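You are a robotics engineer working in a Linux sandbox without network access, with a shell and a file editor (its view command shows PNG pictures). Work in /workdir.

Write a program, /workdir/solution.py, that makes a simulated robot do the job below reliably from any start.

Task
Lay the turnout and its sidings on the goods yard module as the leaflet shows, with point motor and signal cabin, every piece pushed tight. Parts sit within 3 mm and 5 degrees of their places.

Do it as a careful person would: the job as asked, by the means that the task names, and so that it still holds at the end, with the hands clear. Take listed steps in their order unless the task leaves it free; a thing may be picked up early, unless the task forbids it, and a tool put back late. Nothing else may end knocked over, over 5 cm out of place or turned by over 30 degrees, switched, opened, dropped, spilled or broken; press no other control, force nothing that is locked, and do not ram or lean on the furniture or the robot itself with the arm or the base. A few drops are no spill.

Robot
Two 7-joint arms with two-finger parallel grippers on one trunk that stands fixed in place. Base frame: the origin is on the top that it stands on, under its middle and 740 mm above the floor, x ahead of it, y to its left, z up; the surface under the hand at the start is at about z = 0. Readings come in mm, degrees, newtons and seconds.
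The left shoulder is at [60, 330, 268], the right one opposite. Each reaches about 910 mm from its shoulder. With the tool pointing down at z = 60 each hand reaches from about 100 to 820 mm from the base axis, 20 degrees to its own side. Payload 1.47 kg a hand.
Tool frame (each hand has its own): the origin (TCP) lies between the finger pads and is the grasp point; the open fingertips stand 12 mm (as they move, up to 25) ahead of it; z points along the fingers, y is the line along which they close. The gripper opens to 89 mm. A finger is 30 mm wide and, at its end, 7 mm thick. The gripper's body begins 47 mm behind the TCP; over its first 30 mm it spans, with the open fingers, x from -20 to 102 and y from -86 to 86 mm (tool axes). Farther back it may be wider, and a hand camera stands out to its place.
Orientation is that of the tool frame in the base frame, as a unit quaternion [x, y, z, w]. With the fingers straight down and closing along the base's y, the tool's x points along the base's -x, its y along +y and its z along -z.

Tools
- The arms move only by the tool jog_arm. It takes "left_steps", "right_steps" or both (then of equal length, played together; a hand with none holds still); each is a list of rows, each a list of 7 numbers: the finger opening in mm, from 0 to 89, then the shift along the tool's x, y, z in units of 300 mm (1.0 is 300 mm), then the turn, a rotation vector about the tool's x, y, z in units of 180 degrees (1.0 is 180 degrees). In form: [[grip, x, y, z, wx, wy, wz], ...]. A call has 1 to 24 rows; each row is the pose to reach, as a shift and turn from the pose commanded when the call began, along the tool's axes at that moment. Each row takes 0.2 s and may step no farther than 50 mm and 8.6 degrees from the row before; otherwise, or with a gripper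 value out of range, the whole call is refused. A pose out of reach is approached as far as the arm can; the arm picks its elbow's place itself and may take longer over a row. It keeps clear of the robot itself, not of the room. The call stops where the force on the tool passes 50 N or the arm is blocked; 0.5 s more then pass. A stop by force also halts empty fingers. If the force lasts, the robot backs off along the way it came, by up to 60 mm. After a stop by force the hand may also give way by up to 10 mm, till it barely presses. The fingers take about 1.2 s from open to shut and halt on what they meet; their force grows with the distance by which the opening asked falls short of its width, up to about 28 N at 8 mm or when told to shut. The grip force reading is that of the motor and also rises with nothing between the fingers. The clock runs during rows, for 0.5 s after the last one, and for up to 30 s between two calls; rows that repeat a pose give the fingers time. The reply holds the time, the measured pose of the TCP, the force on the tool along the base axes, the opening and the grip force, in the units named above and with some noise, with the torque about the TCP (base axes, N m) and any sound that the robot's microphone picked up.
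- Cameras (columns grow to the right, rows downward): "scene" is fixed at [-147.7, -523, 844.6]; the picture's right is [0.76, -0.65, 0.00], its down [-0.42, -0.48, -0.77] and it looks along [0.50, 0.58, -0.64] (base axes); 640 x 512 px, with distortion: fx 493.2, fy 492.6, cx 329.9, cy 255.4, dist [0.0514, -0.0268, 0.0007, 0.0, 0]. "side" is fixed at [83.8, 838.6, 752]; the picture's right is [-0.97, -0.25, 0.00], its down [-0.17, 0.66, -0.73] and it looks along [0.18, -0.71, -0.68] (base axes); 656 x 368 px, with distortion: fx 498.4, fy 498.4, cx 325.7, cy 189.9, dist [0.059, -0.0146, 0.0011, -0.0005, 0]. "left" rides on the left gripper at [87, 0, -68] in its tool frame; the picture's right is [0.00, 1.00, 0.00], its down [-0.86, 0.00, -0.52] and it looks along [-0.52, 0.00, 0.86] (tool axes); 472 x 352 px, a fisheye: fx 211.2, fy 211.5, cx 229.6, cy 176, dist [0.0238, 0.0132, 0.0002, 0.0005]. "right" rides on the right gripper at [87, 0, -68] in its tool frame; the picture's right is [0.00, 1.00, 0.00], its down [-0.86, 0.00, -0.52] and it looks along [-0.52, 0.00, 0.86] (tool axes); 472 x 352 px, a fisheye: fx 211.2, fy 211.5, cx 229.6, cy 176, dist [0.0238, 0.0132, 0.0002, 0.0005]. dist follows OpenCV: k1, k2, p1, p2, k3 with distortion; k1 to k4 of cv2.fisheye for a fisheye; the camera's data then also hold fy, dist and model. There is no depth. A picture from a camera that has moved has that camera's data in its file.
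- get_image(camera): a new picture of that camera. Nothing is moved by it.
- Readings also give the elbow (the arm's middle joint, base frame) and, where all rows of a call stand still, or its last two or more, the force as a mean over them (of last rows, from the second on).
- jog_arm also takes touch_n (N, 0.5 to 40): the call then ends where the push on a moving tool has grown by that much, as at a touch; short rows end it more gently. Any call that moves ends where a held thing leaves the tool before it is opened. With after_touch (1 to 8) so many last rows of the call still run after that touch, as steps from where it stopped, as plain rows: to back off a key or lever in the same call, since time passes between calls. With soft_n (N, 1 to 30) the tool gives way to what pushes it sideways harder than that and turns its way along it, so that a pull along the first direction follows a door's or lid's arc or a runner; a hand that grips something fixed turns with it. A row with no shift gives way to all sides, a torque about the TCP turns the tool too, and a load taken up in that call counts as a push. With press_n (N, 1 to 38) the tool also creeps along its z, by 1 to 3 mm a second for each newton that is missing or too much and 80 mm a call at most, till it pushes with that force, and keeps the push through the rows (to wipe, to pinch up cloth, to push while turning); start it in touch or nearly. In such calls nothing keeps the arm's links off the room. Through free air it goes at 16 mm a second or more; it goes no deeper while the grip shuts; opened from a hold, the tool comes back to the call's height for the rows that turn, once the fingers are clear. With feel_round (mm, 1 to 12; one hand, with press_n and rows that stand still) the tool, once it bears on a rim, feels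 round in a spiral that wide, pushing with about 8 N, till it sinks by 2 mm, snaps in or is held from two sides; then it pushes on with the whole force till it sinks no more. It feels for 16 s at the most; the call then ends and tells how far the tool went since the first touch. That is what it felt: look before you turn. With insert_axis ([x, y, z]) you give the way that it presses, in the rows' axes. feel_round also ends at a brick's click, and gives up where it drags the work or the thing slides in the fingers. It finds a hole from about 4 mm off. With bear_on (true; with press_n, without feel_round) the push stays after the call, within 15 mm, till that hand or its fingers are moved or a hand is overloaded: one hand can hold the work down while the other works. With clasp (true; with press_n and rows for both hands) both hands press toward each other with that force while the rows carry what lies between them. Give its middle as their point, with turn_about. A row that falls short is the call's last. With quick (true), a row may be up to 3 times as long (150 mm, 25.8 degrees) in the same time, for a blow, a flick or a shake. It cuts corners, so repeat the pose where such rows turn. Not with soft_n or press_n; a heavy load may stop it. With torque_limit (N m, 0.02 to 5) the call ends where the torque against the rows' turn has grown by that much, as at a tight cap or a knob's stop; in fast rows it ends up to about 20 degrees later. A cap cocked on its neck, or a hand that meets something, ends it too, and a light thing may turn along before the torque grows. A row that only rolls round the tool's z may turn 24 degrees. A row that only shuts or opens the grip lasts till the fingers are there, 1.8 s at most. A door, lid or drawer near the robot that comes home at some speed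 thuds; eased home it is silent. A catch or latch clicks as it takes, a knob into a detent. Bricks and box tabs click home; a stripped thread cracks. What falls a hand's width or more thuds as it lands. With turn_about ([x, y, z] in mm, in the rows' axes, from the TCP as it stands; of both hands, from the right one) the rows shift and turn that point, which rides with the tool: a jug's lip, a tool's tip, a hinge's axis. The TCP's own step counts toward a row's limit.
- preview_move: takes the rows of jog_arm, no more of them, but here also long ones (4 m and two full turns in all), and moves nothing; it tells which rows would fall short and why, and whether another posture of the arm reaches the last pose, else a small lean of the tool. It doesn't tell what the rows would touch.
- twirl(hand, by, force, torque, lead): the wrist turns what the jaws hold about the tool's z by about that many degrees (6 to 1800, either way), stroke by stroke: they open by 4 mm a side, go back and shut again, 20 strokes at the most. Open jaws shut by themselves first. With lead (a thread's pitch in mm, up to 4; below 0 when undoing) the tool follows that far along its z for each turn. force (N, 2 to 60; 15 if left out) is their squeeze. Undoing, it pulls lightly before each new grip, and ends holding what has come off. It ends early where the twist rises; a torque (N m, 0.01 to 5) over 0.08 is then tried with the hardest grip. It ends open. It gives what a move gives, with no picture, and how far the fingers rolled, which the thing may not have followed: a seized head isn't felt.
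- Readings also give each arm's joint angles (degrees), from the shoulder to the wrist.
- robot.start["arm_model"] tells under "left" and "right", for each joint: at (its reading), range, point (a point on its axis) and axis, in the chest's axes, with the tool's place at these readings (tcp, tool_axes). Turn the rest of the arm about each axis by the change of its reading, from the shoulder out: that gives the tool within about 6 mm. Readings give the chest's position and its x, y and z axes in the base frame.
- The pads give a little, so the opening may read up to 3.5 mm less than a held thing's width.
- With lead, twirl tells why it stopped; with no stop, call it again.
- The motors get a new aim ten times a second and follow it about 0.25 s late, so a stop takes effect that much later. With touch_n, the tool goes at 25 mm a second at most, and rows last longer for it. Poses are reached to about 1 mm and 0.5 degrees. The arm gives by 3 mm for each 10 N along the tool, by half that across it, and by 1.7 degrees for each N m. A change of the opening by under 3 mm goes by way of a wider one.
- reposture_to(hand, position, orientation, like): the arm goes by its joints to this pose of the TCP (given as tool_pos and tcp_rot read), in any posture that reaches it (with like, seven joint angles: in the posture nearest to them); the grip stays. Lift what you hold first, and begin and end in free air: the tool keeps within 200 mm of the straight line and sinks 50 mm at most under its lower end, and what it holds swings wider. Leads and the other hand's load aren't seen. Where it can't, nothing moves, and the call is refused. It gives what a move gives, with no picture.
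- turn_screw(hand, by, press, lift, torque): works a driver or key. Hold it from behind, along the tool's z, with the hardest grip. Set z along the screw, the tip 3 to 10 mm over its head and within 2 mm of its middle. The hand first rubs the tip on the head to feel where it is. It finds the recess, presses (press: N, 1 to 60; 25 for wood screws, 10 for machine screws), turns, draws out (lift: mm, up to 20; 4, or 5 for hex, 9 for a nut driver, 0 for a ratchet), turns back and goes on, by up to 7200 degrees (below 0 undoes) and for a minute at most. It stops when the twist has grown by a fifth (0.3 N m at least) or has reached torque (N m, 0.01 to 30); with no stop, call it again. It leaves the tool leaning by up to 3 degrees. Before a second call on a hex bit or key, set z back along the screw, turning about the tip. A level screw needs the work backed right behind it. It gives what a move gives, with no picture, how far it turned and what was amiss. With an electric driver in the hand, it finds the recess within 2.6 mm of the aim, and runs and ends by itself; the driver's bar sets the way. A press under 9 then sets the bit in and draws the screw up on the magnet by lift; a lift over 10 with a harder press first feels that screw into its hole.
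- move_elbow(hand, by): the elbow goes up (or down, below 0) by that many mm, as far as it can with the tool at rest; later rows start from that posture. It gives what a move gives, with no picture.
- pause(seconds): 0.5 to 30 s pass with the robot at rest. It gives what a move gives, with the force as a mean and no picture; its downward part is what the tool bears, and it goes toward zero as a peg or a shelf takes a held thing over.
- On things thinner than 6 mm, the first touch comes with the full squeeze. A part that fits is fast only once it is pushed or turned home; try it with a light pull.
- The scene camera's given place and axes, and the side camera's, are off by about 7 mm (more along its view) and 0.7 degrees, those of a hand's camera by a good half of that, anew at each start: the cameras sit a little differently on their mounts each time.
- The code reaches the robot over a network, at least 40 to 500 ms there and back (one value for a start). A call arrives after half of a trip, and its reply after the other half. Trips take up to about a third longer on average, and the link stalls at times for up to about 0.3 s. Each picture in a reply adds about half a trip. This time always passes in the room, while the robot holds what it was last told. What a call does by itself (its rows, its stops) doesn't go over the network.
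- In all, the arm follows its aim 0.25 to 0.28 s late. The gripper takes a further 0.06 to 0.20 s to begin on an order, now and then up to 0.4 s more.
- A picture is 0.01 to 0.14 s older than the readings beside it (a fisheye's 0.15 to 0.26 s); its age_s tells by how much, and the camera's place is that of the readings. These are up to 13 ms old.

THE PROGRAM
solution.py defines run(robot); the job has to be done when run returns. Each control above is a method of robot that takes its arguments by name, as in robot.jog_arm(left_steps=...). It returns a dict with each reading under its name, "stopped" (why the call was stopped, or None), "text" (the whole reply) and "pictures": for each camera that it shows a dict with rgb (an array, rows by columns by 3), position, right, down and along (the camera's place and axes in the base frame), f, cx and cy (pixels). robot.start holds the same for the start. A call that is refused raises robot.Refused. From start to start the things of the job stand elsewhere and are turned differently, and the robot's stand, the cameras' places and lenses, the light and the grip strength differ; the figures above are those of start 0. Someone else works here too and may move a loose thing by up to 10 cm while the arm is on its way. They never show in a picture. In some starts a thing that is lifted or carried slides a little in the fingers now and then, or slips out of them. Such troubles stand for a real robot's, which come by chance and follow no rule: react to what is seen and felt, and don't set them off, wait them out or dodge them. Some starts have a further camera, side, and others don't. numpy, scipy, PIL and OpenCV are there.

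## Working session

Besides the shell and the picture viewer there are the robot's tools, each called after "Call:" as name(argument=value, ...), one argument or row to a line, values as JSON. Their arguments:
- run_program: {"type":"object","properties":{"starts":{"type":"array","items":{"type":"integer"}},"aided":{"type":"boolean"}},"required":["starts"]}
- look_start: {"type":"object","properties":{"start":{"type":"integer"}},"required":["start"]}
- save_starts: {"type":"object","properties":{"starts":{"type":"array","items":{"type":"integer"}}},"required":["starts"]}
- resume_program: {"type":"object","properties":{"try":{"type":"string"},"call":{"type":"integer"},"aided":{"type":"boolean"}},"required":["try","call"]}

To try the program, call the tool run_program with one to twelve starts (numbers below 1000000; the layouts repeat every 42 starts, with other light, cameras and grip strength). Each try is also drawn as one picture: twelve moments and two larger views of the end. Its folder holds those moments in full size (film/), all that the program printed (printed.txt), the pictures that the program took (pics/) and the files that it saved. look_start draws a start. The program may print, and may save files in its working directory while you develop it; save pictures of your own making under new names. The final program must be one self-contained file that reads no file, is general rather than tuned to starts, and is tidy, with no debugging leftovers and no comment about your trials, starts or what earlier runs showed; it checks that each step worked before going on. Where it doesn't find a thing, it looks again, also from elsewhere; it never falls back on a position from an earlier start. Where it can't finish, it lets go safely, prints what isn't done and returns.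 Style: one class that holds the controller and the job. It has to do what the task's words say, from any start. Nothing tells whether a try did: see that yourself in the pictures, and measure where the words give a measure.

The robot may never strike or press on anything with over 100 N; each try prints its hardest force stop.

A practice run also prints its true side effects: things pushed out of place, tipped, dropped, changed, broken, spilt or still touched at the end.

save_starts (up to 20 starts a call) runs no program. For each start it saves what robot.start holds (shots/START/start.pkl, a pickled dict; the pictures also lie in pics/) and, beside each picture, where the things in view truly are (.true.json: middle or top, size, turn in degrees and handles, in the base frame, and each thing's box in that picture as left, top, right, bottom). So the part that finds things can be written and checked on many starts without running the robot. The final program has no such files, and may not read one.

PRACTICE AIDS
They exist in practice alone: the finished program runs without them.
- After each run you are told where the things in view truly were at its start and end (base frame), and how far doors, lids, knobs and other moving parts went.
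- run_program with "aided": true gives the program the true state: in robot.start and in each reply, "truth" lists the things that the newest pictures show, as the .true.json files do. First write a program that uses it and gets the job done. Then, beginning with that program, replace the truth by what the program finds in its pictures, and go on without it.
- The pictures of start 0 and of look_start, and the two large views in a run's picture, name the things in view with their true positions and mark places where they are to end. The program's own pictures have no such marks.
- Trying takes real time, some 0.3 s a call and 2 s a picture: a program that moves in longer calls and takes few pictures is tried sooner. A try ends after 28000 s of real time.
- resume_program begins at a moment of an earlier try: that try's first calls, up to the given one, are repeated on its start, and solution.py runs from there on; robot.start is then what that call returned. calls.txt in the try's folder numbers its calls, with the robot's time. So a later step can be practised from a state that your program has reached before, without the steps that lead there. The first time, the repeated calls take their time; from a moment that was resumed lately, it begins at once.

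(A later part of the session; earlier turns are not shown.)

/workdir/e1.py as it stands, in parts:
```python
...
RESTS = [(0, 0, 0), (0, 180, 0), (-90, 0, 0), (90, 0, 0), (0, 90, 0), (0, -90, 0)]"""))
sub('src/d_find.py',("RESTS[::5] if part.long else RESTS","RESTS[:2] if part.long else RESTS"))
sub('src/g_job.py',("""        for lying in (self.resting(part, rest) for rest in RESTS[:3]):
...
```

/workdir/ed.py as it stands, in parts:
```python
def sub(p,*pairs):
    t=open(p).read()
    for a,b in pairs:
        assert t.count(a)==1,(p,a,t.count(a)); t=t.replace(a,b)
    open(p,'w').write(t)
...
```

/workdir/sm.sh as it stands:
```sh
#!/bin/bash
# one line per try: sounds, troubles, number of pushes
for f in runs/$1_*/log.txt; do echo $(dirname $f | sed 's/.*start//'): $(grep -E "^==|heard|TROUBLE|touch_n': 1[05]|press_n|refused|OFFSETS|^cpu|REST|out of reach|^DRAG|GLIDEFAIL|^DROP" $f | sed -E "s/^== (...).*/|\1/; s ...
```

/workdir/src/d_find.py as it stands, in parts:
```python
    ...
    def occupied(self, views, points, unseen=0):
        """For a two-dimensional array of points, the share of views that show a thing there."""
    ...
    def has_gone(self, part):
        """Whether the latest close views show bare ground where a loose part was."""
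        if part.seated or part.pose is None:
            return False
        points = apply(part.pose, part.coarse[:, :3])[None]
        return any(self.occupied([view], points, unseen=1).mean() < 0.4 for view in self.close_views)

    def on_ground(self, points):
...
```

```bash
cd /workdir && python - <<'E'
from ed import sub
sub('src/d_find.py',("""        return any(self.occupied([view], points, unseen=1).mean() < 0.4 for view in self.close_views)
""","""        shares = [self.occupied([view], points, unseen=1).mean() for view in self.close_views]
        return min(shares, default=1) < 0.4
"""))
E
python build.py tail.py && awk 'length>100' solution.py; python build.py dev.py && python -c "import ast;ast.parse(open('solution.py').read())" && cat src/b_models.py src/c_camera.py src/colours.txt; free -m
```

```text
    # ---------------------------------------------------------------- models of the parts

    @staticmethod
    def track_middle(name, run):
        """Sideways offset of the turnout's branch, or of the curve, so far from the pins."""
        if name == 'turnout':
            return -np.interp(run, [0, 30, 64, 104, 144, 238], [0, 0.6, 2.8, 6.2, 12, 27.2])
        if name == 'curve':
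            return -BRANCH_SLOPE * (run - np.maximum(run - 66, 0) ** 2 / 148)
        return 0 * run

    def carve(self, name):
        """The part as a block of voxels that hold their material, and that block's corner."""
        size = TRACK_LENGTH.get(name, 22)
        corner = np.array([-41, -size - 2, -1])
        axes = [np.arange(low + VOXEL / 2, high, VOXEL) for low, high in zip(corner, (16, 24, 47))]
        x, y, z = np.meshgrid(*axes, indexing='ij', sparse=True)
        voxels = np.zeros([len(axis) for axis in axes], np.uint8)

        def paint(material, where):
            voxels[np.broadcast_to(where, voxels.shape)] = MATERIALS.index(material)

        def span(value, low, high):
            return (value > low) & (value < high)

        if name == 'point motor':
            paint('black', (abs(x) < 7) & (abs(y) < 21) & span(z, 0, 14))
            paint('copper', (np.hypot(x, z - 14) < 4) & span(abs(y), 4.5, 17.5))
            paint('rod', span(x, -20, 0) & (abs(y) < 0.5) & span(z, 15, 16))
            paint('steel', (abs(x) < 7) & (abs(y) < 2) & span(z, 14, 17))
        elif name == 'signal cabin':
            walls = (abs(x) < 12) & (abs(y) < 20)
            panes = (x < -11) & (abs(y) < 18.5) & (abs(abs(y) % 6.3 - 3.15) < 2.4)
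            panes = panes | (abs(y) > 19) & (span(x, -10, -5) | span(x, -3.5, 1.5))
            door = (x < -11) & span(y, 8, 14)
            paint('brick', walls & span(z, 0, 18))
            paint('cream', walls & span(z, 19, 36))
            paint('window', walls & (span(z, 18, 19) | panes & span(z, 26, 34.5)
                                     | door & span(z, 0, 13)))
            eaves = np.minimum(14 - abs(x), 22 - abs(y))
            paint('roof', (eaves > 0) & span(z, 36, 37 + eaves * 8 / 14))
        else:
            near = self.track_middle(name, -y)
            far = near if name == 'curve' else 0 * y
            run = -y - BRANCH_SLOPE * x if name == 'curve' else -y
            body = (run > 0) & (-y < size)
            across = np.minimum(abs(x - near), abs(x - far))
            rails = (abs(abs(x - near) - 5) < 0.5) | (abs(abs(x - far) - 5) < 0.5)
            paint('block', body & span(x, near - 11, far + 11) & span(z, 0, 14.5))
            paint('track', body & (across < 8.5) & span(z, 14, 15.5))
            paint('track', body & rails & span(z, 14, TRACK_HEIGHT))
            if name != 'stub':
                radius = np.minimum(1.8, run + PIN_LENGTH + 1.2)
                paint('brass', span(run, -PIN_LENGTH, 0) & (np.hypot(across - 6.5, z - 7) < radius))
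            if name == 'feeder':
                paint('green', span(x, 7, 11) & span(run, 25, 39) & span(z, 14.5, 19.5))
            elif name == 'level crossing':
                paint('deck', (abs(x) < 10.5) & span(run, 15, 41) & span(z, 14.5, 17))
            elif name == 'red buffer stop':
                paint('red', (abs(x) < 9) & span(run, 26, 29.5) & span(z, 21, 26.5))
            elif name == 'concrete buffer stop':
                paint('concrete', (abs(x) < 8.5) & span(run, 31, 44) & span(z, 14.5, 28))
                paint('yellow', (abs(x) < 9) & span(run, 28.5, 31) & span(z, 20.5, 25.5))
        return voxels, corner

    def model(self, name):
        """The part's surface as patches of three sizes; a row is place, area vector, material."""
        voxels, corner = self.carve(name)
        skins = {1: [], 2: [], 7: []}
        for axis, sign in itertools.product(range(3), (1, -1)):
            faces = np.argwhere((voxels > 0) & (np.roll(voxels, -sign, axis) == 0))
            normal = sign * np.eye(3)[axis]
            places, material = corner + (faces + 0.5 + normal / 2) * VOXEL, voxels[tuple(faces.T)]
            for cell, rows in skins.items():
                key = ((places - corner) // cell).astype(int) @ [1 << 24, 1 << 15, 1 << 6]
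                _, first, patch, count = np.unique(key + material, return_index=True,
                                                   return_inverse=True, return_counts=True)
                middles = np.stack([np.bincount(patch, value) / count for value in places.T], 1)
                rows.append(np.c_[middles, np.outer(count * VOXEL ** 2, normal), material[first]])
        fine, medium, coarse = (np.vstack(rows) for rows in skins.values())
        solid = corner + (np.argwhere(voxels) + 0.5) * VOXEL
        return SimpleNamespace(name=name, voxels=voxels, corner=corner, fine=fine, medium=medium,
                               coarse=coarse, middle=solid.mean(0), long=np.ptp(solid[:, 1]) > 100,
                               pose=None, last_seen=None, perched=False, snapped=False,
                               seated=False)

    # ---------------------------------------------------------------- the hand's camera

    def pixels(self, points):
        """Where points given in the camera's frame appear in its fisheye picture."""
        radius = np.hypot(points[..., 0], points[..., 1]) + 1e-6
        angle = np.arctan2(radius, points[..., 2])
        square, (k1, k2, k3, k4) = angle * angle, map(float, self.lens['dist'])
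        scale = angle * (1 + square * (k1 + square * (k2 + square * (k3 + square * k4)))) / radius
        return np.stack([points[..., 0] * scale * self.lens['f'] + self.lens['cx'],
                         points[..., 1] * scale * self.lens['fy'] + self.lens['cy']], -1)

    def project(self, view, points):
        camera = view.tool @ self.mount
        return self.pixels((points - camera[:3, 3]) @ camera[:3, :3])

    def eye(self, view):
        return (view.tool @ self.mount)[:3, 3]

    def sample(self, view, image, points):
        """The image's values at a two-dimensional array of points in the room."""
        where = self.project(view, points).astype(np.float32)
        return cv2.remap(image, where, None, cv2.INTER_LINEAR)

    def make_view(self, rgb, tool, opening):
        """A picture as brightness and two tints, with the hand's state when it was taken."""
        red, green, blue = np.log(rgb.astype(np.float32) + 8).transpose(2, 0, 1)
        colour = np.dstack([green, red - blue, green - (red + blue) / 2])
        view = SimpleNamespace(tool=tool, opening=opening, colour=colour, odds=None)
        self.mark_clear(view)
        return view

    def mark_clear(self, view):
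        """Marks the pixels that show neither the robot nor the rim of the lens."""
        rows, columns = np.indices(view.colour.shape[:2])
        down = (rows - self.lens['cy']) / self.lens['f']
        right = (columns - self.lens['cx']) / self.lens['f']
        clear = ((np.hypot(down, right) < 1) & (down < 0.55)).astype(np.uint8)
        bodies = [apply(view.tool, fill(box, 8)) for box in self.finger_boxes(view.opening)]
        rings = apply(yawed(np.arange(0, 360, 15)), [(POST_RADIUS, 0, z) for z in (0, 60, 120)])
        bodies += [rings.reshape(-1, 3) + post for post in self.posts]
        for body in bodies:
            points = apply(np.linalg.inv(view.tool @ self.mount), body)
            if (points[:, 2] > 0).any():
                outline = cv2.convexHull(self.pixels(points[points[:, 2] > 0]).astype(np.int32))
                cv2.fillConvexPoly(clear, outline, 0)
        view.clear = cv2.erode(clear, disc(2), borderValue=0).astype(np.float32)

    def relative_colour(self, view):
        """The picture with the table's tint and the local light level taken out."""
        colour = view.colour - np.float32([0, *self.table_tint])
        light, tint, green = cv2.resize(colour, None, fx=0.25, fy=0.25,
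                                        interpolation=cv2.INTER_AREA).transpose(2, 0, 1)
        ground = (abs(tint + 0.08) < 0.17) & (abs(green + 0.02) < 0.06) & (view.clear[::4, ::4] > 0)
        level = overall = np.percentile(light[ground] if ground.any() else light, 65)
        for _ in range(3):
            weight = (ground & (light > level - 0.22)).astype(np.float32)
            level = ((cv2.GaussianBlur(weight * light, (0, 0), 6) + 0.01 * overall)
                     / (cv2.GaussianBlur(weight, (0, 0), 6) + 0.01))
        colour[..., 0] -= cv2.resize(level, colour.shape[1::-1])
        return colour

    def material_odds(self, view):
        """For each material and pixel, the log odds of that material against bare ground.

        The first layer instead holds the odds of anything at all but bare ground.
        """
        if view.odds is None:
            colour = self.relative_colour(view)

            def density(share, mean, spread):
                miss = (((colour - np.float32(mean)) / np.float32(spread)) ** 2).sum(-1)
                return np.float32(share / np.prod(spread)) / (1 + miss / 6) ** 4.5

            fit = [sum(density(*shade) for shade in shades) for shades in COLOURS.values()]
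            top = grid(np.linspace(-1, 1, 130), np.linspace(-1, 1, 600), [1]).reshape(-1, 3) * BOARD
            on_board = self.silhouette(view, apply(self.board, top))
            on_board = np.clip(cv2.blur(on_board, (5, 5)), 0.002, 0.998)
            ground = on_board * fit[1] + (1 - on_board) * fit[0]
            view.odds = np.array([np.float16(np.log((layer + FLOOR) / (ground + FLOOR)).clip(-3, 3))
                                  for layer in [60, *fit[1:]]])
            view.odds[[MATERIALS.index(material) for material in TELLTALES]] *= 3
        return view.odds

    def silhouette(self, view, points):
        mask = np.zeros(view.clear.shape, np.float32)
        column, row = np.round(self.project(view, points)).astype(int).T
        inside = (row >= 0) & (row < mask.shape[0]) & (column >= 0) & (column < mask.shape[1])
        mask[row[inside], column[inside]] = 1
        return cv2.morphologyEx(mask, cv2.MORPH_CLOSE, np.ones((5, 5), np.uint8))

    def find_spot(self, view, point, sign, reach):
        """Pixel of a brass peg (sign 1) or a bluish screw (sign -1) near a point, or None."""
        steps = np.arange(-reach - 8, reach + 8.1, 0.5)
        offsets = grid(steps, steps, [0])[:, :, 0]
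        ray = point - self.eye(view)
        if -ray[2] < 0.72 * length(ray) or self.sample(view, view.clear, point + offsets).min() < 1:
            return None
        tint = sign * self.sample(view, view.colour, point + offsets)[..., 1]
        tint = cv2.GaussianBlur(tint, (0, 0), 2)
        ring = disc(14) - np.pad(disc(11), 3)
        contrast = (tint - cv2.dilate(tint, ring)) * (length(offsets) <= reach)
        peak = np.unravel_index(contrast.argmax(), contrast.shape)
        if contrast[peak] < 0.03:
            return None
        distance = length(offsets - offsets[peak])
        tint -= np.median(tint[(distance > 5.5) & (distance < 7)])
        weight = np.clip(tint / tint[peak] - 0.25, 0, 0.4) * (distance < 5.5)
        return self.project(view, point + np.tensordot(weight, offsets) / weight.sum())

    def find_table_tint(self, views):
        patch = grid(np.arange(130, 300, 3), np.arange(-100, 350, 3), [0])[:, :, 0]
        self.table_tint = np.median(np.vstack([
            self.sample(view, view.colour, patch)[self.sample(view, view.clear, patch) == 1]
            for view in views]), 0)[1:]

    def find_board(self, views):
        """Rough pose of the board, from a rectangle of its colour seen from above."""
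        plan = grid(np.arange(150, 650, 2), np.arange(-450, 950, 2), [BOARD[2]])[:, :, 0]
        total = weights = 1e-3
        for view in views:
            tint = cv2.GaussianBlur(view.colour, (0, 0), 1)[..., 1:] - self.table_tint
            alike = np.exp(-(((tint - COLOURS['board'][0][1][1:]) / (0.07, 0.04)) ** 2).sum(-1))
            rays = plan - self.eye(view)
            weight = self.sample(view, view.clear, plan) * (rays[..., 2] / length(rays)) ** 6
            total, weights = total + weight * self.sample(view, alike, plan), weights + weight
        evidence = np.float32(total / weights - 0.5) * (weights > 0.02)
        around = grid(np.arange(-190, 191, 2), np.arange(-310, 311, 2), [0])[:, :, 0]
        fits = []
        for yaw in np.arange(-20, 20.1, 0.5):
            outside = (abs(around @ yawed(yaw)[:3, :3]) - BOARD)[..., :2].max(-1)
            kernel = np.float32(np.clip(-outside, -1, 1) * (outside < 10))
            match = cv2.filter2D(evidence, -1, kernel / abs(kernel).sum(),
                                 borderType=cv2.BORDER_CONSTANT)
            fits.append((2 * match.max(), *plan.reshape(-1, 3)[match.argmax(), :2], yaw))
        quality, x, y, yaw = max(fits)
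        self.board = pose_of((x, y, 0), (0, 0, yaw))
        return quality > 0.5

    def calibrate(self, views):
        """Fits the board's pose and the camera's mount together to the screws and pegs."""
        marks, board, mount = np.array(SCREWS + PEGS), self.board, self.mount

        def misses(change):
            self.mount = mount @ pose_of(change[:3], change[3:6])
            self.board = board @ pose_of((*change[6:8], 0), (0, 0, change[8]))
            places = apply(self.board, marks)
            errors = [self.project(view, places[mark]) - pixel for view, mark, pixel in sightings]
            return np.concatenate(errors + [change[:3] / 20, change[3:6] / 2, change[6:] / 100])

        change, signs = np.zeros(9), [-1] * len(SCREWS) + [1] * len(PEGS)
        for reach in (11, 5, 3):
            sightings = [(view, mark, self.find_spot(view, place, signs[mark], reach))
                         for view in views for mark, place in enumerate(apply(self.board, marks))]
            sightings = [sighting for sighting in sightings if sighting[2] is not None]
            change = least_squares(misses, change, loss='soft_l1', f_scale=0.3).x
            errors = misses(change)
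        for view in views:
            self.mark_clear(view)
        return len(sightings) >= 24 and np.median(abs(errors)) < 0.5

    @staticmethod
    def fingertip(opening):
        """How far the fingertips stand ahead of the TCP; their links swing as they close."""
        return np.sqrt(55 ** 2 - (opening / 2 - 9) ** 2) - 29.7

    def finger_boxes(self, opening):
        """Pad, rib, link and knuckle of both fingers as pairs of corners in the tool's frame."""
        tip, inner = self.fingertip(opening), opening / 2
        return [((-half, side * near, tip - top), (half, side * far, tip - bottom))
                for half, near, far, bottom, top in ((15, inner, inner + 7.5, 0, 38),
                                                     (9, inner + 7, inner + 13.5, 8, 38),
                                                     (16, inner + 2, inner + 22, 38, 53),
                                                     (18, inner + 4, inner + 40, 51, 75))
                for side in (1, -1)]

# Shades of each material: share, mean and spread of log brightness, red against blue and green
# against both, all relative to the bare table.
COLOURS = {
    'table': [(0.6, (-0.20, 0.02, -0.003), (0.16, 0.04, 0.012)),
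              (0.4, (-0.02, -0.01, -0.002), (0.06, 0.02, 0.012))],
    'board': [(0.3, (-0.14, -0.18, -0.044), (0.11, 0.02, 0.012)),
              (0.7, (0.02, -0.18, -0.043), (0.05, 0.02, 0.012))],
    'block': [(1, (-0.73, 0.13, 0.017), (0.23, 0.10, 0.023))],
    'plywood': [(0.7, (-0.03, 0.10, 0.005), (0.09, 0.03, 0.012)),
                (0.3, (-0.40, 0.13, 0.012), (0.23, 0.06, 0.02))],
    'underside': [(0.6, (-0.22, 0.19, 0.005), (0.12, 0.03, 0.012)),
                  (0.4, (-0.73, 0.17, 0.017), (0.23, 0.10, 0.023))],
    'track': [(0.6, (-0.86, -0.10, -0.030), (0.27, 0.09, 0.025)),
              (0.4, (-0.49, -0.26, -0.062), (0.23, 0.05, 0.012))],
    'brass': [(1, (-0.34, 0.24, 0.061), (0.24, 0.13, 0.038))],
    'green': [(1, (-0.58, -0.41, 0.252), (0.36, 0.17, 0.154))],
    'deck': [(1, (-0.11, -0.17, -0.039), (0.15, 0.05, 0.012))],
    'red': [(1, (-1.04, 0.43, -0.374), (0.35, 0.16, 0.102))],
    'yellow': [(1, (-0.19, 0.43, 0.146), (0.28, 0.21, 0.076))],
    'concrete': [(1, (-0.11, -0.30, -0.064), (0.18, 0.08, 0.017))],
    'black': [(1, (-1.09, -0.10, -0.061), (0.41, 0.16, 0.052))],
    'copper': [(1, (-0.66, 0.54, -0.107), (0.30, 0.21, 0.027))],
    'steel': [(1, (-0.04, -0.30, -0.071), (0.35, 0.06, 0.012))],
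    'rod': [(1, (-0.20, -0.21, -0.053), (0.24, 0.09, 0.019))],
    'roof': [(0.8, (-0.63, -0.48, -0.096), (0.08, 0.05, 0.012)),
             (0.2, (-1.00, -0.33, -0.045), (0.13, 0.07, 0.025))],
    'cream': [(0.8, (-0.33, -0.09, -0.020), (0.18, 0.05, 0.015)),
              (0.2, (0.10, -0.22, -0.035), (0.12, 0.04, 0.012))],
    'brick': [(0.7, (-1.36, 0.41, -0.165), (0.27, 0.18, 0.081)),
              (0.3, (-0.78, 0.33, -0.240), (0.18, 0.12, 0.050))],
    'window': [(0.8, (-0.90, -0.07, -0.022), (0.26, 0.15, 0.030)),
               (0.2, (-0.68, -0.30, -0.045), (0.18, 0.07, 0.015))],
}
               total        used        free      shared  buff/cache   available
Mem:            3987         377        3277          13         560        3609
Swap:              0           0           0
```

Call:
run_program(
  starts=[24,50,0,2,23,86],
)

```text
start 24: the program ran to its end; ended at 714 s after 384 calls; force stops 0; side effects: none; picture: runs/037_start24/film.png
truly, at the start (base frame, mm): feeder track section middle [233.0, 373.0, 10.0], turned 27.0 degrees; turnout section middle [313.0, 322.0, 9.0], turned 0.0 degrees; level crossing section middle [231.0, 286.0, 9.0], turned -7.0 degrees; red buffer stop middle [220.0, 178.0, 13.0], turned 8.0 degrees; curved track section middle [336.0, 99.0, 9.0], turned 27.0 degrees; concrete buffer stop middle [316.0, -32.0, 14.0], turned -13.0 degrees; point motor middle [177.0, 91.0, 9.0], turned 152.0 degrees; signal cabin middle [197.0, 485.0, 23.0], turned 117.0 degrees; oil bottle middle [437.0, 586.0, 36.0], turned -90.0 degrees; swab tube middle [437.0, 641.0, 43.0], turned -90.0 degrees; rail cleaner bottle middle [437.0, 702.0, 48.0], turned -90.0 degrees; grey cleaning caddy middle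 [187.0, 665.0, 12.0], turned -90.0 degrees; pier footing middle [365.0, -162.0, 11.0], turned -91.0 degrees; stone abutment middle [250.0, -164.0, 31.0], turned 94.0 degrees; goods yard leaflet middle [662.0, 264.0, 133.0], turned -90.0 degrees; pier footing middle [365.0, -224.0, 11.0], turned -91.0 degrees
truly, at the end (base frame, mm): feeder track section middle [456.0, 429.0, 22.0], turned 0.0 degrees; turnout section middle [442.0, 278.0, 21.0], turned 0.0 degrees; level crossing section middle [456.0, 131.0, 21.0], turned 0.0 degrees; red buffer stop middle [456.0, 80.0, 25.0], turned 0.0 degrees; curved track section middle [420.0, 89.0, 21.0], turned 0.0 degrees; concrete buffer stop middle [411.0, -4.0, 26.0], turned 0.0 degrees; point motor middle [483.0, 378.0, 21.0], turned -90.0 degrees; signal cabin middle [408.0, 423.0, 35.0], turned -90.0 degrees; oil bottle middle [437.0, 586.0, 36.0], turned -90.0 degrees; swab tube middle [437.0, 641.0, 43.0], turned -90.0 degrees; rail cleaner bottle middle [437.0, 702.0, 48.0], turned -90.0 degrees; goods yard leaflet middle [662.0, 264.0, 133.0], turned -90.0 degrees; grey cleaning caddy middle [187.0, 665.0, 12.0], turned -90.0 degrees; red polishing cloth middle [478.0, 871.0, 21.0]
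Looking again: a part has been moved.
Looking again: the turnout slipped out of the fingers.
The goods yard is laid.

start 50: the program ran to its end; ended at 701 s after 313 calls; force stops 0; side effects: none; picture: runs/037_start50/film.png
truly, at the start (base frame, mm): feeder track section middle [196.0, 614.0, 10.0], turned 11.0 degrees; turnout section middle [338.0, 545.0, 9.0], turned -4.0 degrees; level crossing section middle [266.0, 465.0, 9.0], turned 6.0 degrees; red buffer stop middle [193.0, 390.0, 13.0], turned -20.0 degrees; curved track section middle [342.0, 287.0, 9.0], turned 16.0 degrees; concrete buffer stop middle [226.0, 233.0, 14.0], turned 12.0 degrees; point motor middle [106.0, 579.0, 9.0], turned -149.0 degrees; signal cabin middle [181.0, 503.0, 23.0], turned -32.0 degrees; viaduct leaflet middle [684.0, -157.0, 133.0], turned -90.0 degrees; pier footing middle [365.0, 26.0, 11.0], turned -91.0 degrees; pier footing middle [365.0, -37.0, 11.0], turned -93.0 degrees; pier footing middle [365.0, 87.0, 11.0], turned -91.0 degrees; pier cap middle [365.0, -99.0, 9.0], turned -87.0 degrees; girder span middle [297.0, 35.0, 8.0], turned -92.0 degrees; girder span middle [297.0, -94.0, 8.0], turned -93.0 degrees; stone abutment middle [250.0, 86.0, 31.0], turned 94.0 degrees
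truly, at the end (base frame, mm): feeder track section middle [456.0, 679.0, 22.0], turned 0.0 degrees; turnout section middle [442.0, 528.0, 21.0], turned 0.0 degrees; level crossing section middle [455.0, 381.0, 21.0], turned 0.0 degrees; red buffer stop middle [455.0, 330.0, 25.0], turned 0.0 degrees; curved track section middle [420.0, 339.0, 21.0], turned 0.0 degrees; concrete buffer stop middle [411.0, 246.0, 26.0], turned 0.0 degrees; point motor middle [483.0, 628.0, 21.0], turned -90.0 degrees; signal cabin middle [408.0, 672.0, 35.0], turned -90.0 degrees; oil bottle middle [437.0, 836.0, 36.0], turned -90.0 degrees; swab tube middle [437.0, 891.0, 43.0], turned -90.0 degrees; rail cleaner bottle middle [437.0, 952.0, 48.0], turned -90.0 degrees; goods yard leaflet middle [633.0, 470.0, 133.0], turned -93.0 degrees; grey cleaning caddy middle [187.0, 915.0, 12.0], turned -90.0 degrees; red polishing cloth middle [478.0, 1120.0, 21.0]
The goods yard is laid.

start 0: the program ran to its end; ended at 640 s after 332 calls; force stops 0; side effects: none; picture: runs/037_start0/film.png
truly, at the start (base frame, mm): feeder track section middle [220.0, 350.0, 10.0], turned 13.0 degrees; turnout section middle [342.0, 245.0, 9.0], turned -4.0 degrees; level crossing section middle [212.0, 241.0, 9.0], turned -29.0 degrees; red buffer stop middle [279.0, 68.0, 13.0], turned -21.0 degrees; curved track section middle [357.0, 11.0, 9.0], turned 10.0 degrees; concrete buffer stop middle [321.0, -154.0, 14.0], turned 13.0 degrees; point motor middle [169.0, 41.0, 9.0], turned 175.0 degrees; signal cabin middle [157.0, 371.0, 23.0], turned -145.0 degrees; oil bottle middle [437.0, 536.0, 36.0], turned -90.0 degrees; viaduct leaflet middle [684.0, -457.0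, 133.0], turned -90.0 degrees; swab tube middle [437.0, 591.0, 43.0], turned -90.0 degrees; rail cleaner bottle middle [437.0, 652.0, 48.0], turned -90.0 degrees; pier footing middle [365.0, -337.0, 11.0], turned -93.0 degrees; pier footing middle [365.0, -274.0, 11.0], turned -91.0 degrees; pier cap middle [365.0, -399.0, 9.0], turned -87.0 degrees; pier footing middle [365.0, -213.0, 11.0], turned -91.0 degrees
truly, at the end (base frame, mm): feeder track section middle [456.0, 379.0, 22.0], turned 0.0 degrees; turnout section middle [442.0, 228.0, 21.0], turned 0.0 degrees; level crossing section middle [456.0, 81.0, 21.0], turned 0.0 degrees; red buffer stop middle [456.0, 30.0, 25.0], turned 0.0 degrees; curved track section middle [420.0, 39.0, 21.0], turned 0.0 degrees; concrete buffer stop middle [412.0, -54.0, 26.0], turned 0.0 degrees; point motor middle [483.0, 328.0, 21.0], turned -90.0 degrees; signal cabin middle [408.0, 373.0, 35.0], turned -90.0 degrees; oil bottle middle [437.0, 536.0, 36.0], turned -90.0 degrees; goods yard leaflet middle [659.0, 104.0, 133.0], turned -92.0 degrees; swab tube middle [437.0, 591.0, 43.0], turned -90.0 degrees; rail cleaner bottle middle [437.0, 652.0, 48.0], turned -90.0 degrees; grey cleaning caddy middle [187.0, 615.0, 12.0], turned -90.0 degrees
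The goods yard is laid.

start 2: the program ran to its end; ended at 1364 s after 709 calls; force stops 0; side effects: none; picture: runs/037_start2/film.png
truly, at the start (base frame, mm): feeder track section middle [209.0, 311.0, 10.0], turned -4.0 degrees; turnout section middle [289.0, 190.0, 9.0], turned 3.0 degrees; level crossing section middle [226.0, 145.0, 9.0], turned 1.0 degrees; red buffer stop middle [225.0, 61.0, 13.0], turned 11.0 degrees; curved track section middle [281.0, -63.0, 9.0], turned -14.0 degrees; concrete buffer stop middle [124.0, -68.0, 14.0], turned 8.0 degrees; point motor middle [164.0, 167.0, 9.0], turned 91.0 degrees; signal cabin middle [274.0, 379.0, 23.0], turned -55.0 degrees; swab tube middle [387.0, 541.0, 43.0], turned -90.0 degrees; oil bottle middle [387.0, 486.0, 36.0], turned -90.0 degrees; rail cleaner bottle middle [387.0, 602.0, 48.0], turned -90.0 degrees; goods yard leaflet middle [603.0, 188.0, 133.0], turned -94.0 degrees; red polishing cloth middle [428.0, 770.0, 21.0]; grey cleaning caddy middle [137.0, 565.0, 12.0], turned -90.0 degrees; pier footing middle [315.0, -263.0, 11.0], turned -91.0 degrees
truly, at the end (base frame, mm): feeder track section middle [406.0, 329.0, 22.0], turned 0.0 degrees; turnout section middle [392.0, 178.0, 21.0], turned 0.0 degrees; level crossing section middle [405.0, 31.0, 21.0], turned 0.0 degrees; red buffer stop middle [404.0, -20.0, 25.0], turned 0.0 degrees; curved track section middle [369.0, -11.0, 21.0], turned 0.0 degrees; concrete buffer stop middle [360.0, -104.0, 26.0], turned 0.0 degrees; point motor middle [433.0, 278.0, 22.0], turned -90.0 degrees; signal cabin middle [358.0, 322.0, 35.0], turned -90.0 degrees; goods yard leaflet middle [603.0, 188.0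, 133.0], turned -94.0 degrees; oil bottle middle [387.0, 486.0, 36.0], turned -90.0 degrees; swab tube middle [387.0, 541.0, 43.0], turned -90.0 degrees; rail cleaner bottle middle [387.0, 602.0, 48.0], turned -90.0 degrees; grey cleaning caddy middle [137.0, 565.0, 12.0], turned -90.0 degrees
Passing on: found no grip for pushing the level crossing.
Passing on: found no grip for pushing the level crossing.
Passing on: found no grip for pushing the level crossing.
Passing on: found no grip for pushing the level crossing.
Not done: a joint that popped open, a joint that popped open.

start 23: the program ran to its end; ended at 806 s after 349 calls; force stops 0; side effects: none; picture: runs/037_start23/film.png
truly, at the start (base frame, mm): feeder track section middle [164.0, 341.0, 10.0], turned 26.0 degrees; turnout section middle [328.0, 287.0, 9.0], turned 10.0 degrees; level crossing section middle [244.0, 171.0, 9.0], turned 2.0 degrees; red buffer stop middle [249.0, -19.0, 13.0], turned 15.0 degrees; curved track section middle [339.0, 48.0, 9.0], turned -10.0 degrees; concrete buffer stop middle [316.0, -82.0, 14.0], turned -33.0 degrees; point motor middle [192.0, 240.0, 9.0], turned 177.0 degrees; signal cabin middle [183.0, 39.0, 23.0], turned 104.0 degrees; oil bottle middle [437.0, 536.0, 36.0], turned -90.0 degrees; swab tube middle [437.0, 591.0, 43.0], turned -90.0 degrees; rail cleaner bottle middle [437.0, 652.0, 48.0], turned -90.0 degrees; goods yard leaflet middle [642.0, 64.0, 133.0], turned -83.0 degrees; grey cleaning caddy middle [187.0, 615.0, 12.0], turned -90.0 degrees; pier footing middle [365.0, -212.0, 11.0], turned -91.0 degrees; stone abutment middle [250.0, -214.0, 31.0], turned 94.0 degrees; red polishing cloth middle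 [478.0, 821.0, 21.0]
truly, at the end (base frame, mm): feeder track section middle [456.0, 379.0, 22.0], turned 0.0 degrees; turnout section middle [442.0, 228.0, 21.0], turned 0.0 degrees; level crossing section middle [456.0, 81.0, 21.0], turned 0.0 degrees; red buffer stop middle [456.0, 30.0, 25.0], turned 0.0 degrees; curved track section middle [420.0, 39.0, 21.0], turned 0.0 degrees; concrete buffer stop middle [412.0, -54.0, 26.0], turned 0.0 degrees; point motor middle [483.0, 328.0, 21.0], turned -90.0 degrees; signal cabin middle [408.0, 373.0, 35.0], turned -90.0 degrees; oil bottle middle [437.0, 536.0, 36.0], turned -90.0 degrees; swab tube middle [437.0, 591.0, 43.0], turned -90.0 degrees; rail cleaner bottle middle [437.0, 652.0, 48.0], turned -90.0 degrees; grey cleaning caddy middle [187.0, 615.0, 12.0], turned -90.0 degrees; red polishing cloth middle [478.0, 821.0, 21.0]; goods yard leaflet middle [642.0, 64.0, 133.0], turned -83.0 degrees
The goods yard is laid.

start 86: the program ran to its end; ended at 652 s after 348 calls; force stops 0; side effects: none; picture: runs/037_start86/film.png
truly, at the start (base frame, mm): feeder track section middle [209.0, 311.0, 10.0], turned -4.0 degrees; turnout section middle [289.0, 190.0, 9.0], turned 3.0 degrees; level crossing section middle [226.0, 145.0, 9.0], turned 1.0 degrees; red buffer stop middle [225.0, 61.0, 13.0], turned 11.0 degrees; curved track section middle [281.0, -63.0, 9.0], turned -14.0 degrees; concrete buffer stop middle [124.0, -68.0, 14.0], turned 8.0 degrees; point motor middle [164.0, 167.0, 9.0], turned 91.0 degrees; signal cabin middle [274.0, 379.0, 23.0], turned -55.0 degrees; swab tube middle [387.0, 541.0, 43.0], turned -90.0 degrees; oil bottle middle [387.0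, 486.0, 36.0], turned -90.0 degrees; rail cleaner bottle middle [387.0, 602.0, 48.0], turned -90.0 degrees; goods yard leaflet middle [603.0, 188.0, 133.0], turned -94.0 degrees; red polishing cloth middle [428.0, 770.0, 21.0]; grey cleaning caddy middle [137.0, 565.0, 12.0], turned -90.0 degrees
truly, at the end (base frame, mm): feeder track section middle [406.0, 329.0, 22.0], turned 0.0 degrees; turnout section middle [392.0, 178.0, 21.0], turned 0.0 degrees; level crossing section middle [406.0, 31.0, 21.0], turned 0.0 degrees; red buffer stop middle [406.0, -20.0, 25.0], turned 0.0 degrees; curved track section middle [371.0, -11.0, 21.0], turned 0.0 degrees; concrete buffer stop middle [362.0, -104.0, 26.0], turned 0.0 degrees; point motor middle [433.0, 278.0, 21.0], turned -90.0 degrees; signal cabin middle [358.0, 322.0, 35.0], turned -90.0 degrees; oil bottle middle [387.0, 486.0, 36.0], turned -90.0 degrees; swab tube middle [387.0, 541.0, 43.0], turned -90.0 degrees; rail cleaner bottle middle [387.0, 602.0, 48.0], turned -90.0 degrees; goods yard leaflet middle [603.0, 188.0, 133.0], turned -94.0 degrees; grey cleaning caddy middle [137.0, 565.0, 12.0], turned -90.0 degrees; red polishing cloth middle [428.0, 770.0, 21.0]
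Looking again: the level crossing slipped out of the fingers.
The goods yard is laid.
```

```bash
cd /workdir && ./sm.sh 037; cat lg.sh; grep -n "pop\|==\|TROUBLE\|OFFSETS" runs/037_start2/log.txt | cut -c1-260
```

```text
0: |fee s |tur s |lev s |red s |cur s |con s |poi GLIDEFAIL s |sig r s |ins OFFSETS [0. 0. 0.2] [0.1 0.5 0.2] [0.1 0. 0.2] [0.1 0. 0. ] cpu 218 293
2: |fee s |tur s |lev s |red s |cur x s |con s |poi s pop P15 P15 P15 P15 pop |sig s s pop P15 P15 P15 P15 |ins OFFSETS [1.8 0.3 0.4] [2. 0. 0.4] [0.2 0. 0.2] [0.1 0.2 0.3] |con P15 s P15 pop P15 P15 |ins OFFSETS [2.2 0.1 0. ] [2.8 0. 0.1] [0.1 0.1 0.3] [0.4 0.2 0.3] |con P15 s P15 P15 pop x x x x x x x P15 |ins OFFSETS [1.6 0.3 0. ] [2. 0. 0.2] [0. 0.2 0.4] [0.1 0.1 0.1] cpu 362 314
23: |fee r s |tur s |lev s |red s |cur x s |con s |poi r GLIDEFAIL s |sig s |ins OFFSETS [0.2 0.2 0.3] [0.2 0.2 0.1] [0.3 0. 0.5] [0.1 0. 0.2] cpu 227 293
24: |fee T(a part has been moved) |fee r s |tur T(turnout slipped out of the f) |tur r s |lev s |red s |cur s |con s |poi s |sig s |ins OFFSETS [0.6 0.2 0.2] [0.6 0.7 0.1] [0.2 0.1 0. ] [0.1 0.2 0.2] cpu 170 337
50: |fee s |tur s |lev s |red s |cur x s |con s |poi s |sig s |ins OFFSETS [0.8 0.3 0.3] [1. 0.2 0.1] [0.4 0.1 0.1] [0. 0.1 0. ] cpu 159 297
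86: |fee s |tur s |lev T(level crossing slipped out o) |lev r s |red s |cur s |con s |poi s |sig s |ins OFFSETS [0.2 0.3 0.2] [0.2 0.9 0.2] [0.2 0.1 0.1] [0.2 0.4 0.4] cpu 263 328
#!/bin/bash
# lg.sh run start from-pattern lines [all]
f=runs/$1_start$2/log.txt
if [ -z "$5" ]; then grep -E "^==|GRASP|heard|TROUBLE|touch_n': 1[08]|press_n|fit|HOLD|cpu|!!|FOUND|stopped" $f; else cat $f; fi | sed -E 's/\[ *-?[0-9]+( +-?[0-9]+){6}\]//; s/stopped in row/row/; s/  lies on the row.*//; s/ +/ /g; s/touch_n/t/' | cut -c1-200 | awk "/$3/{p=1} p" | head -$4
17:== feeder
50:== turnout
80:== level crossing
113:== red buffer stop
143:== curve
176:== concrete buffer stop
208:== point motor
228:   jog 524  [436.0, 278.0, 43.1] [-0.6 -0.   1.1] [  62    2  -55  160   -9    5 -164] F [-0.4, -0.8, 0.6] o 51.2 ['heard: pop']
298:   jog 664 {'touch_n': 15} [359.2, -107.7, 43.0] [-2.8 -9.   3.2] [ 54  26   2 115   0  38 -35] F [-0.3, -13.1, -1.5] o 22.2 ['heard: pop']
301:== signal cabin
342:   jog 742  [403.9, 235.0, 43.5] [-0.5 -0.7  0.6] [ 33  19   2 132 -41  66 155] F [0.9, -0.2, 4.1] o 23.6 ['heard: pop']
392:== inspect
409:OFFSETS [1.8 0.3 0.4] [2.  0.  0.4] [0.2 0.  0.2] [0.1 0.2 0.3]
410:== concrete buffer stop
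471:   jog 1008 {'touch_n': 15} [403.5, -26.6, 50.4] [-2.5 -9.   2.6] [ 51  36   3  97 -20  72 -26] F [-0.4, -13.2, -0.6] o 21.9 ['heard: pop']
503:== inspect
524:OFFSETS [2.2 0.1 0. ] [2.8 0.  0.1] [0.1 0.1 0.3] [0.4 0.2 0.3]
525:== concrete buffer stop
595:   jog 1260 {'touch_n': 10} [360.7, -73.9, 43.4] [ 0.2 -0.4  0.1] [ 55  30   2 107 -12  56 -29] F [0.5, 0.8, 0.1] o 22.1 ['heard: pop']
623:== inspect
644:OFFSETS [1.6 0.3 0. ] [2.  0.  0.2] [0.  0.2 0.4] [0.1 0.1 0.1]
```

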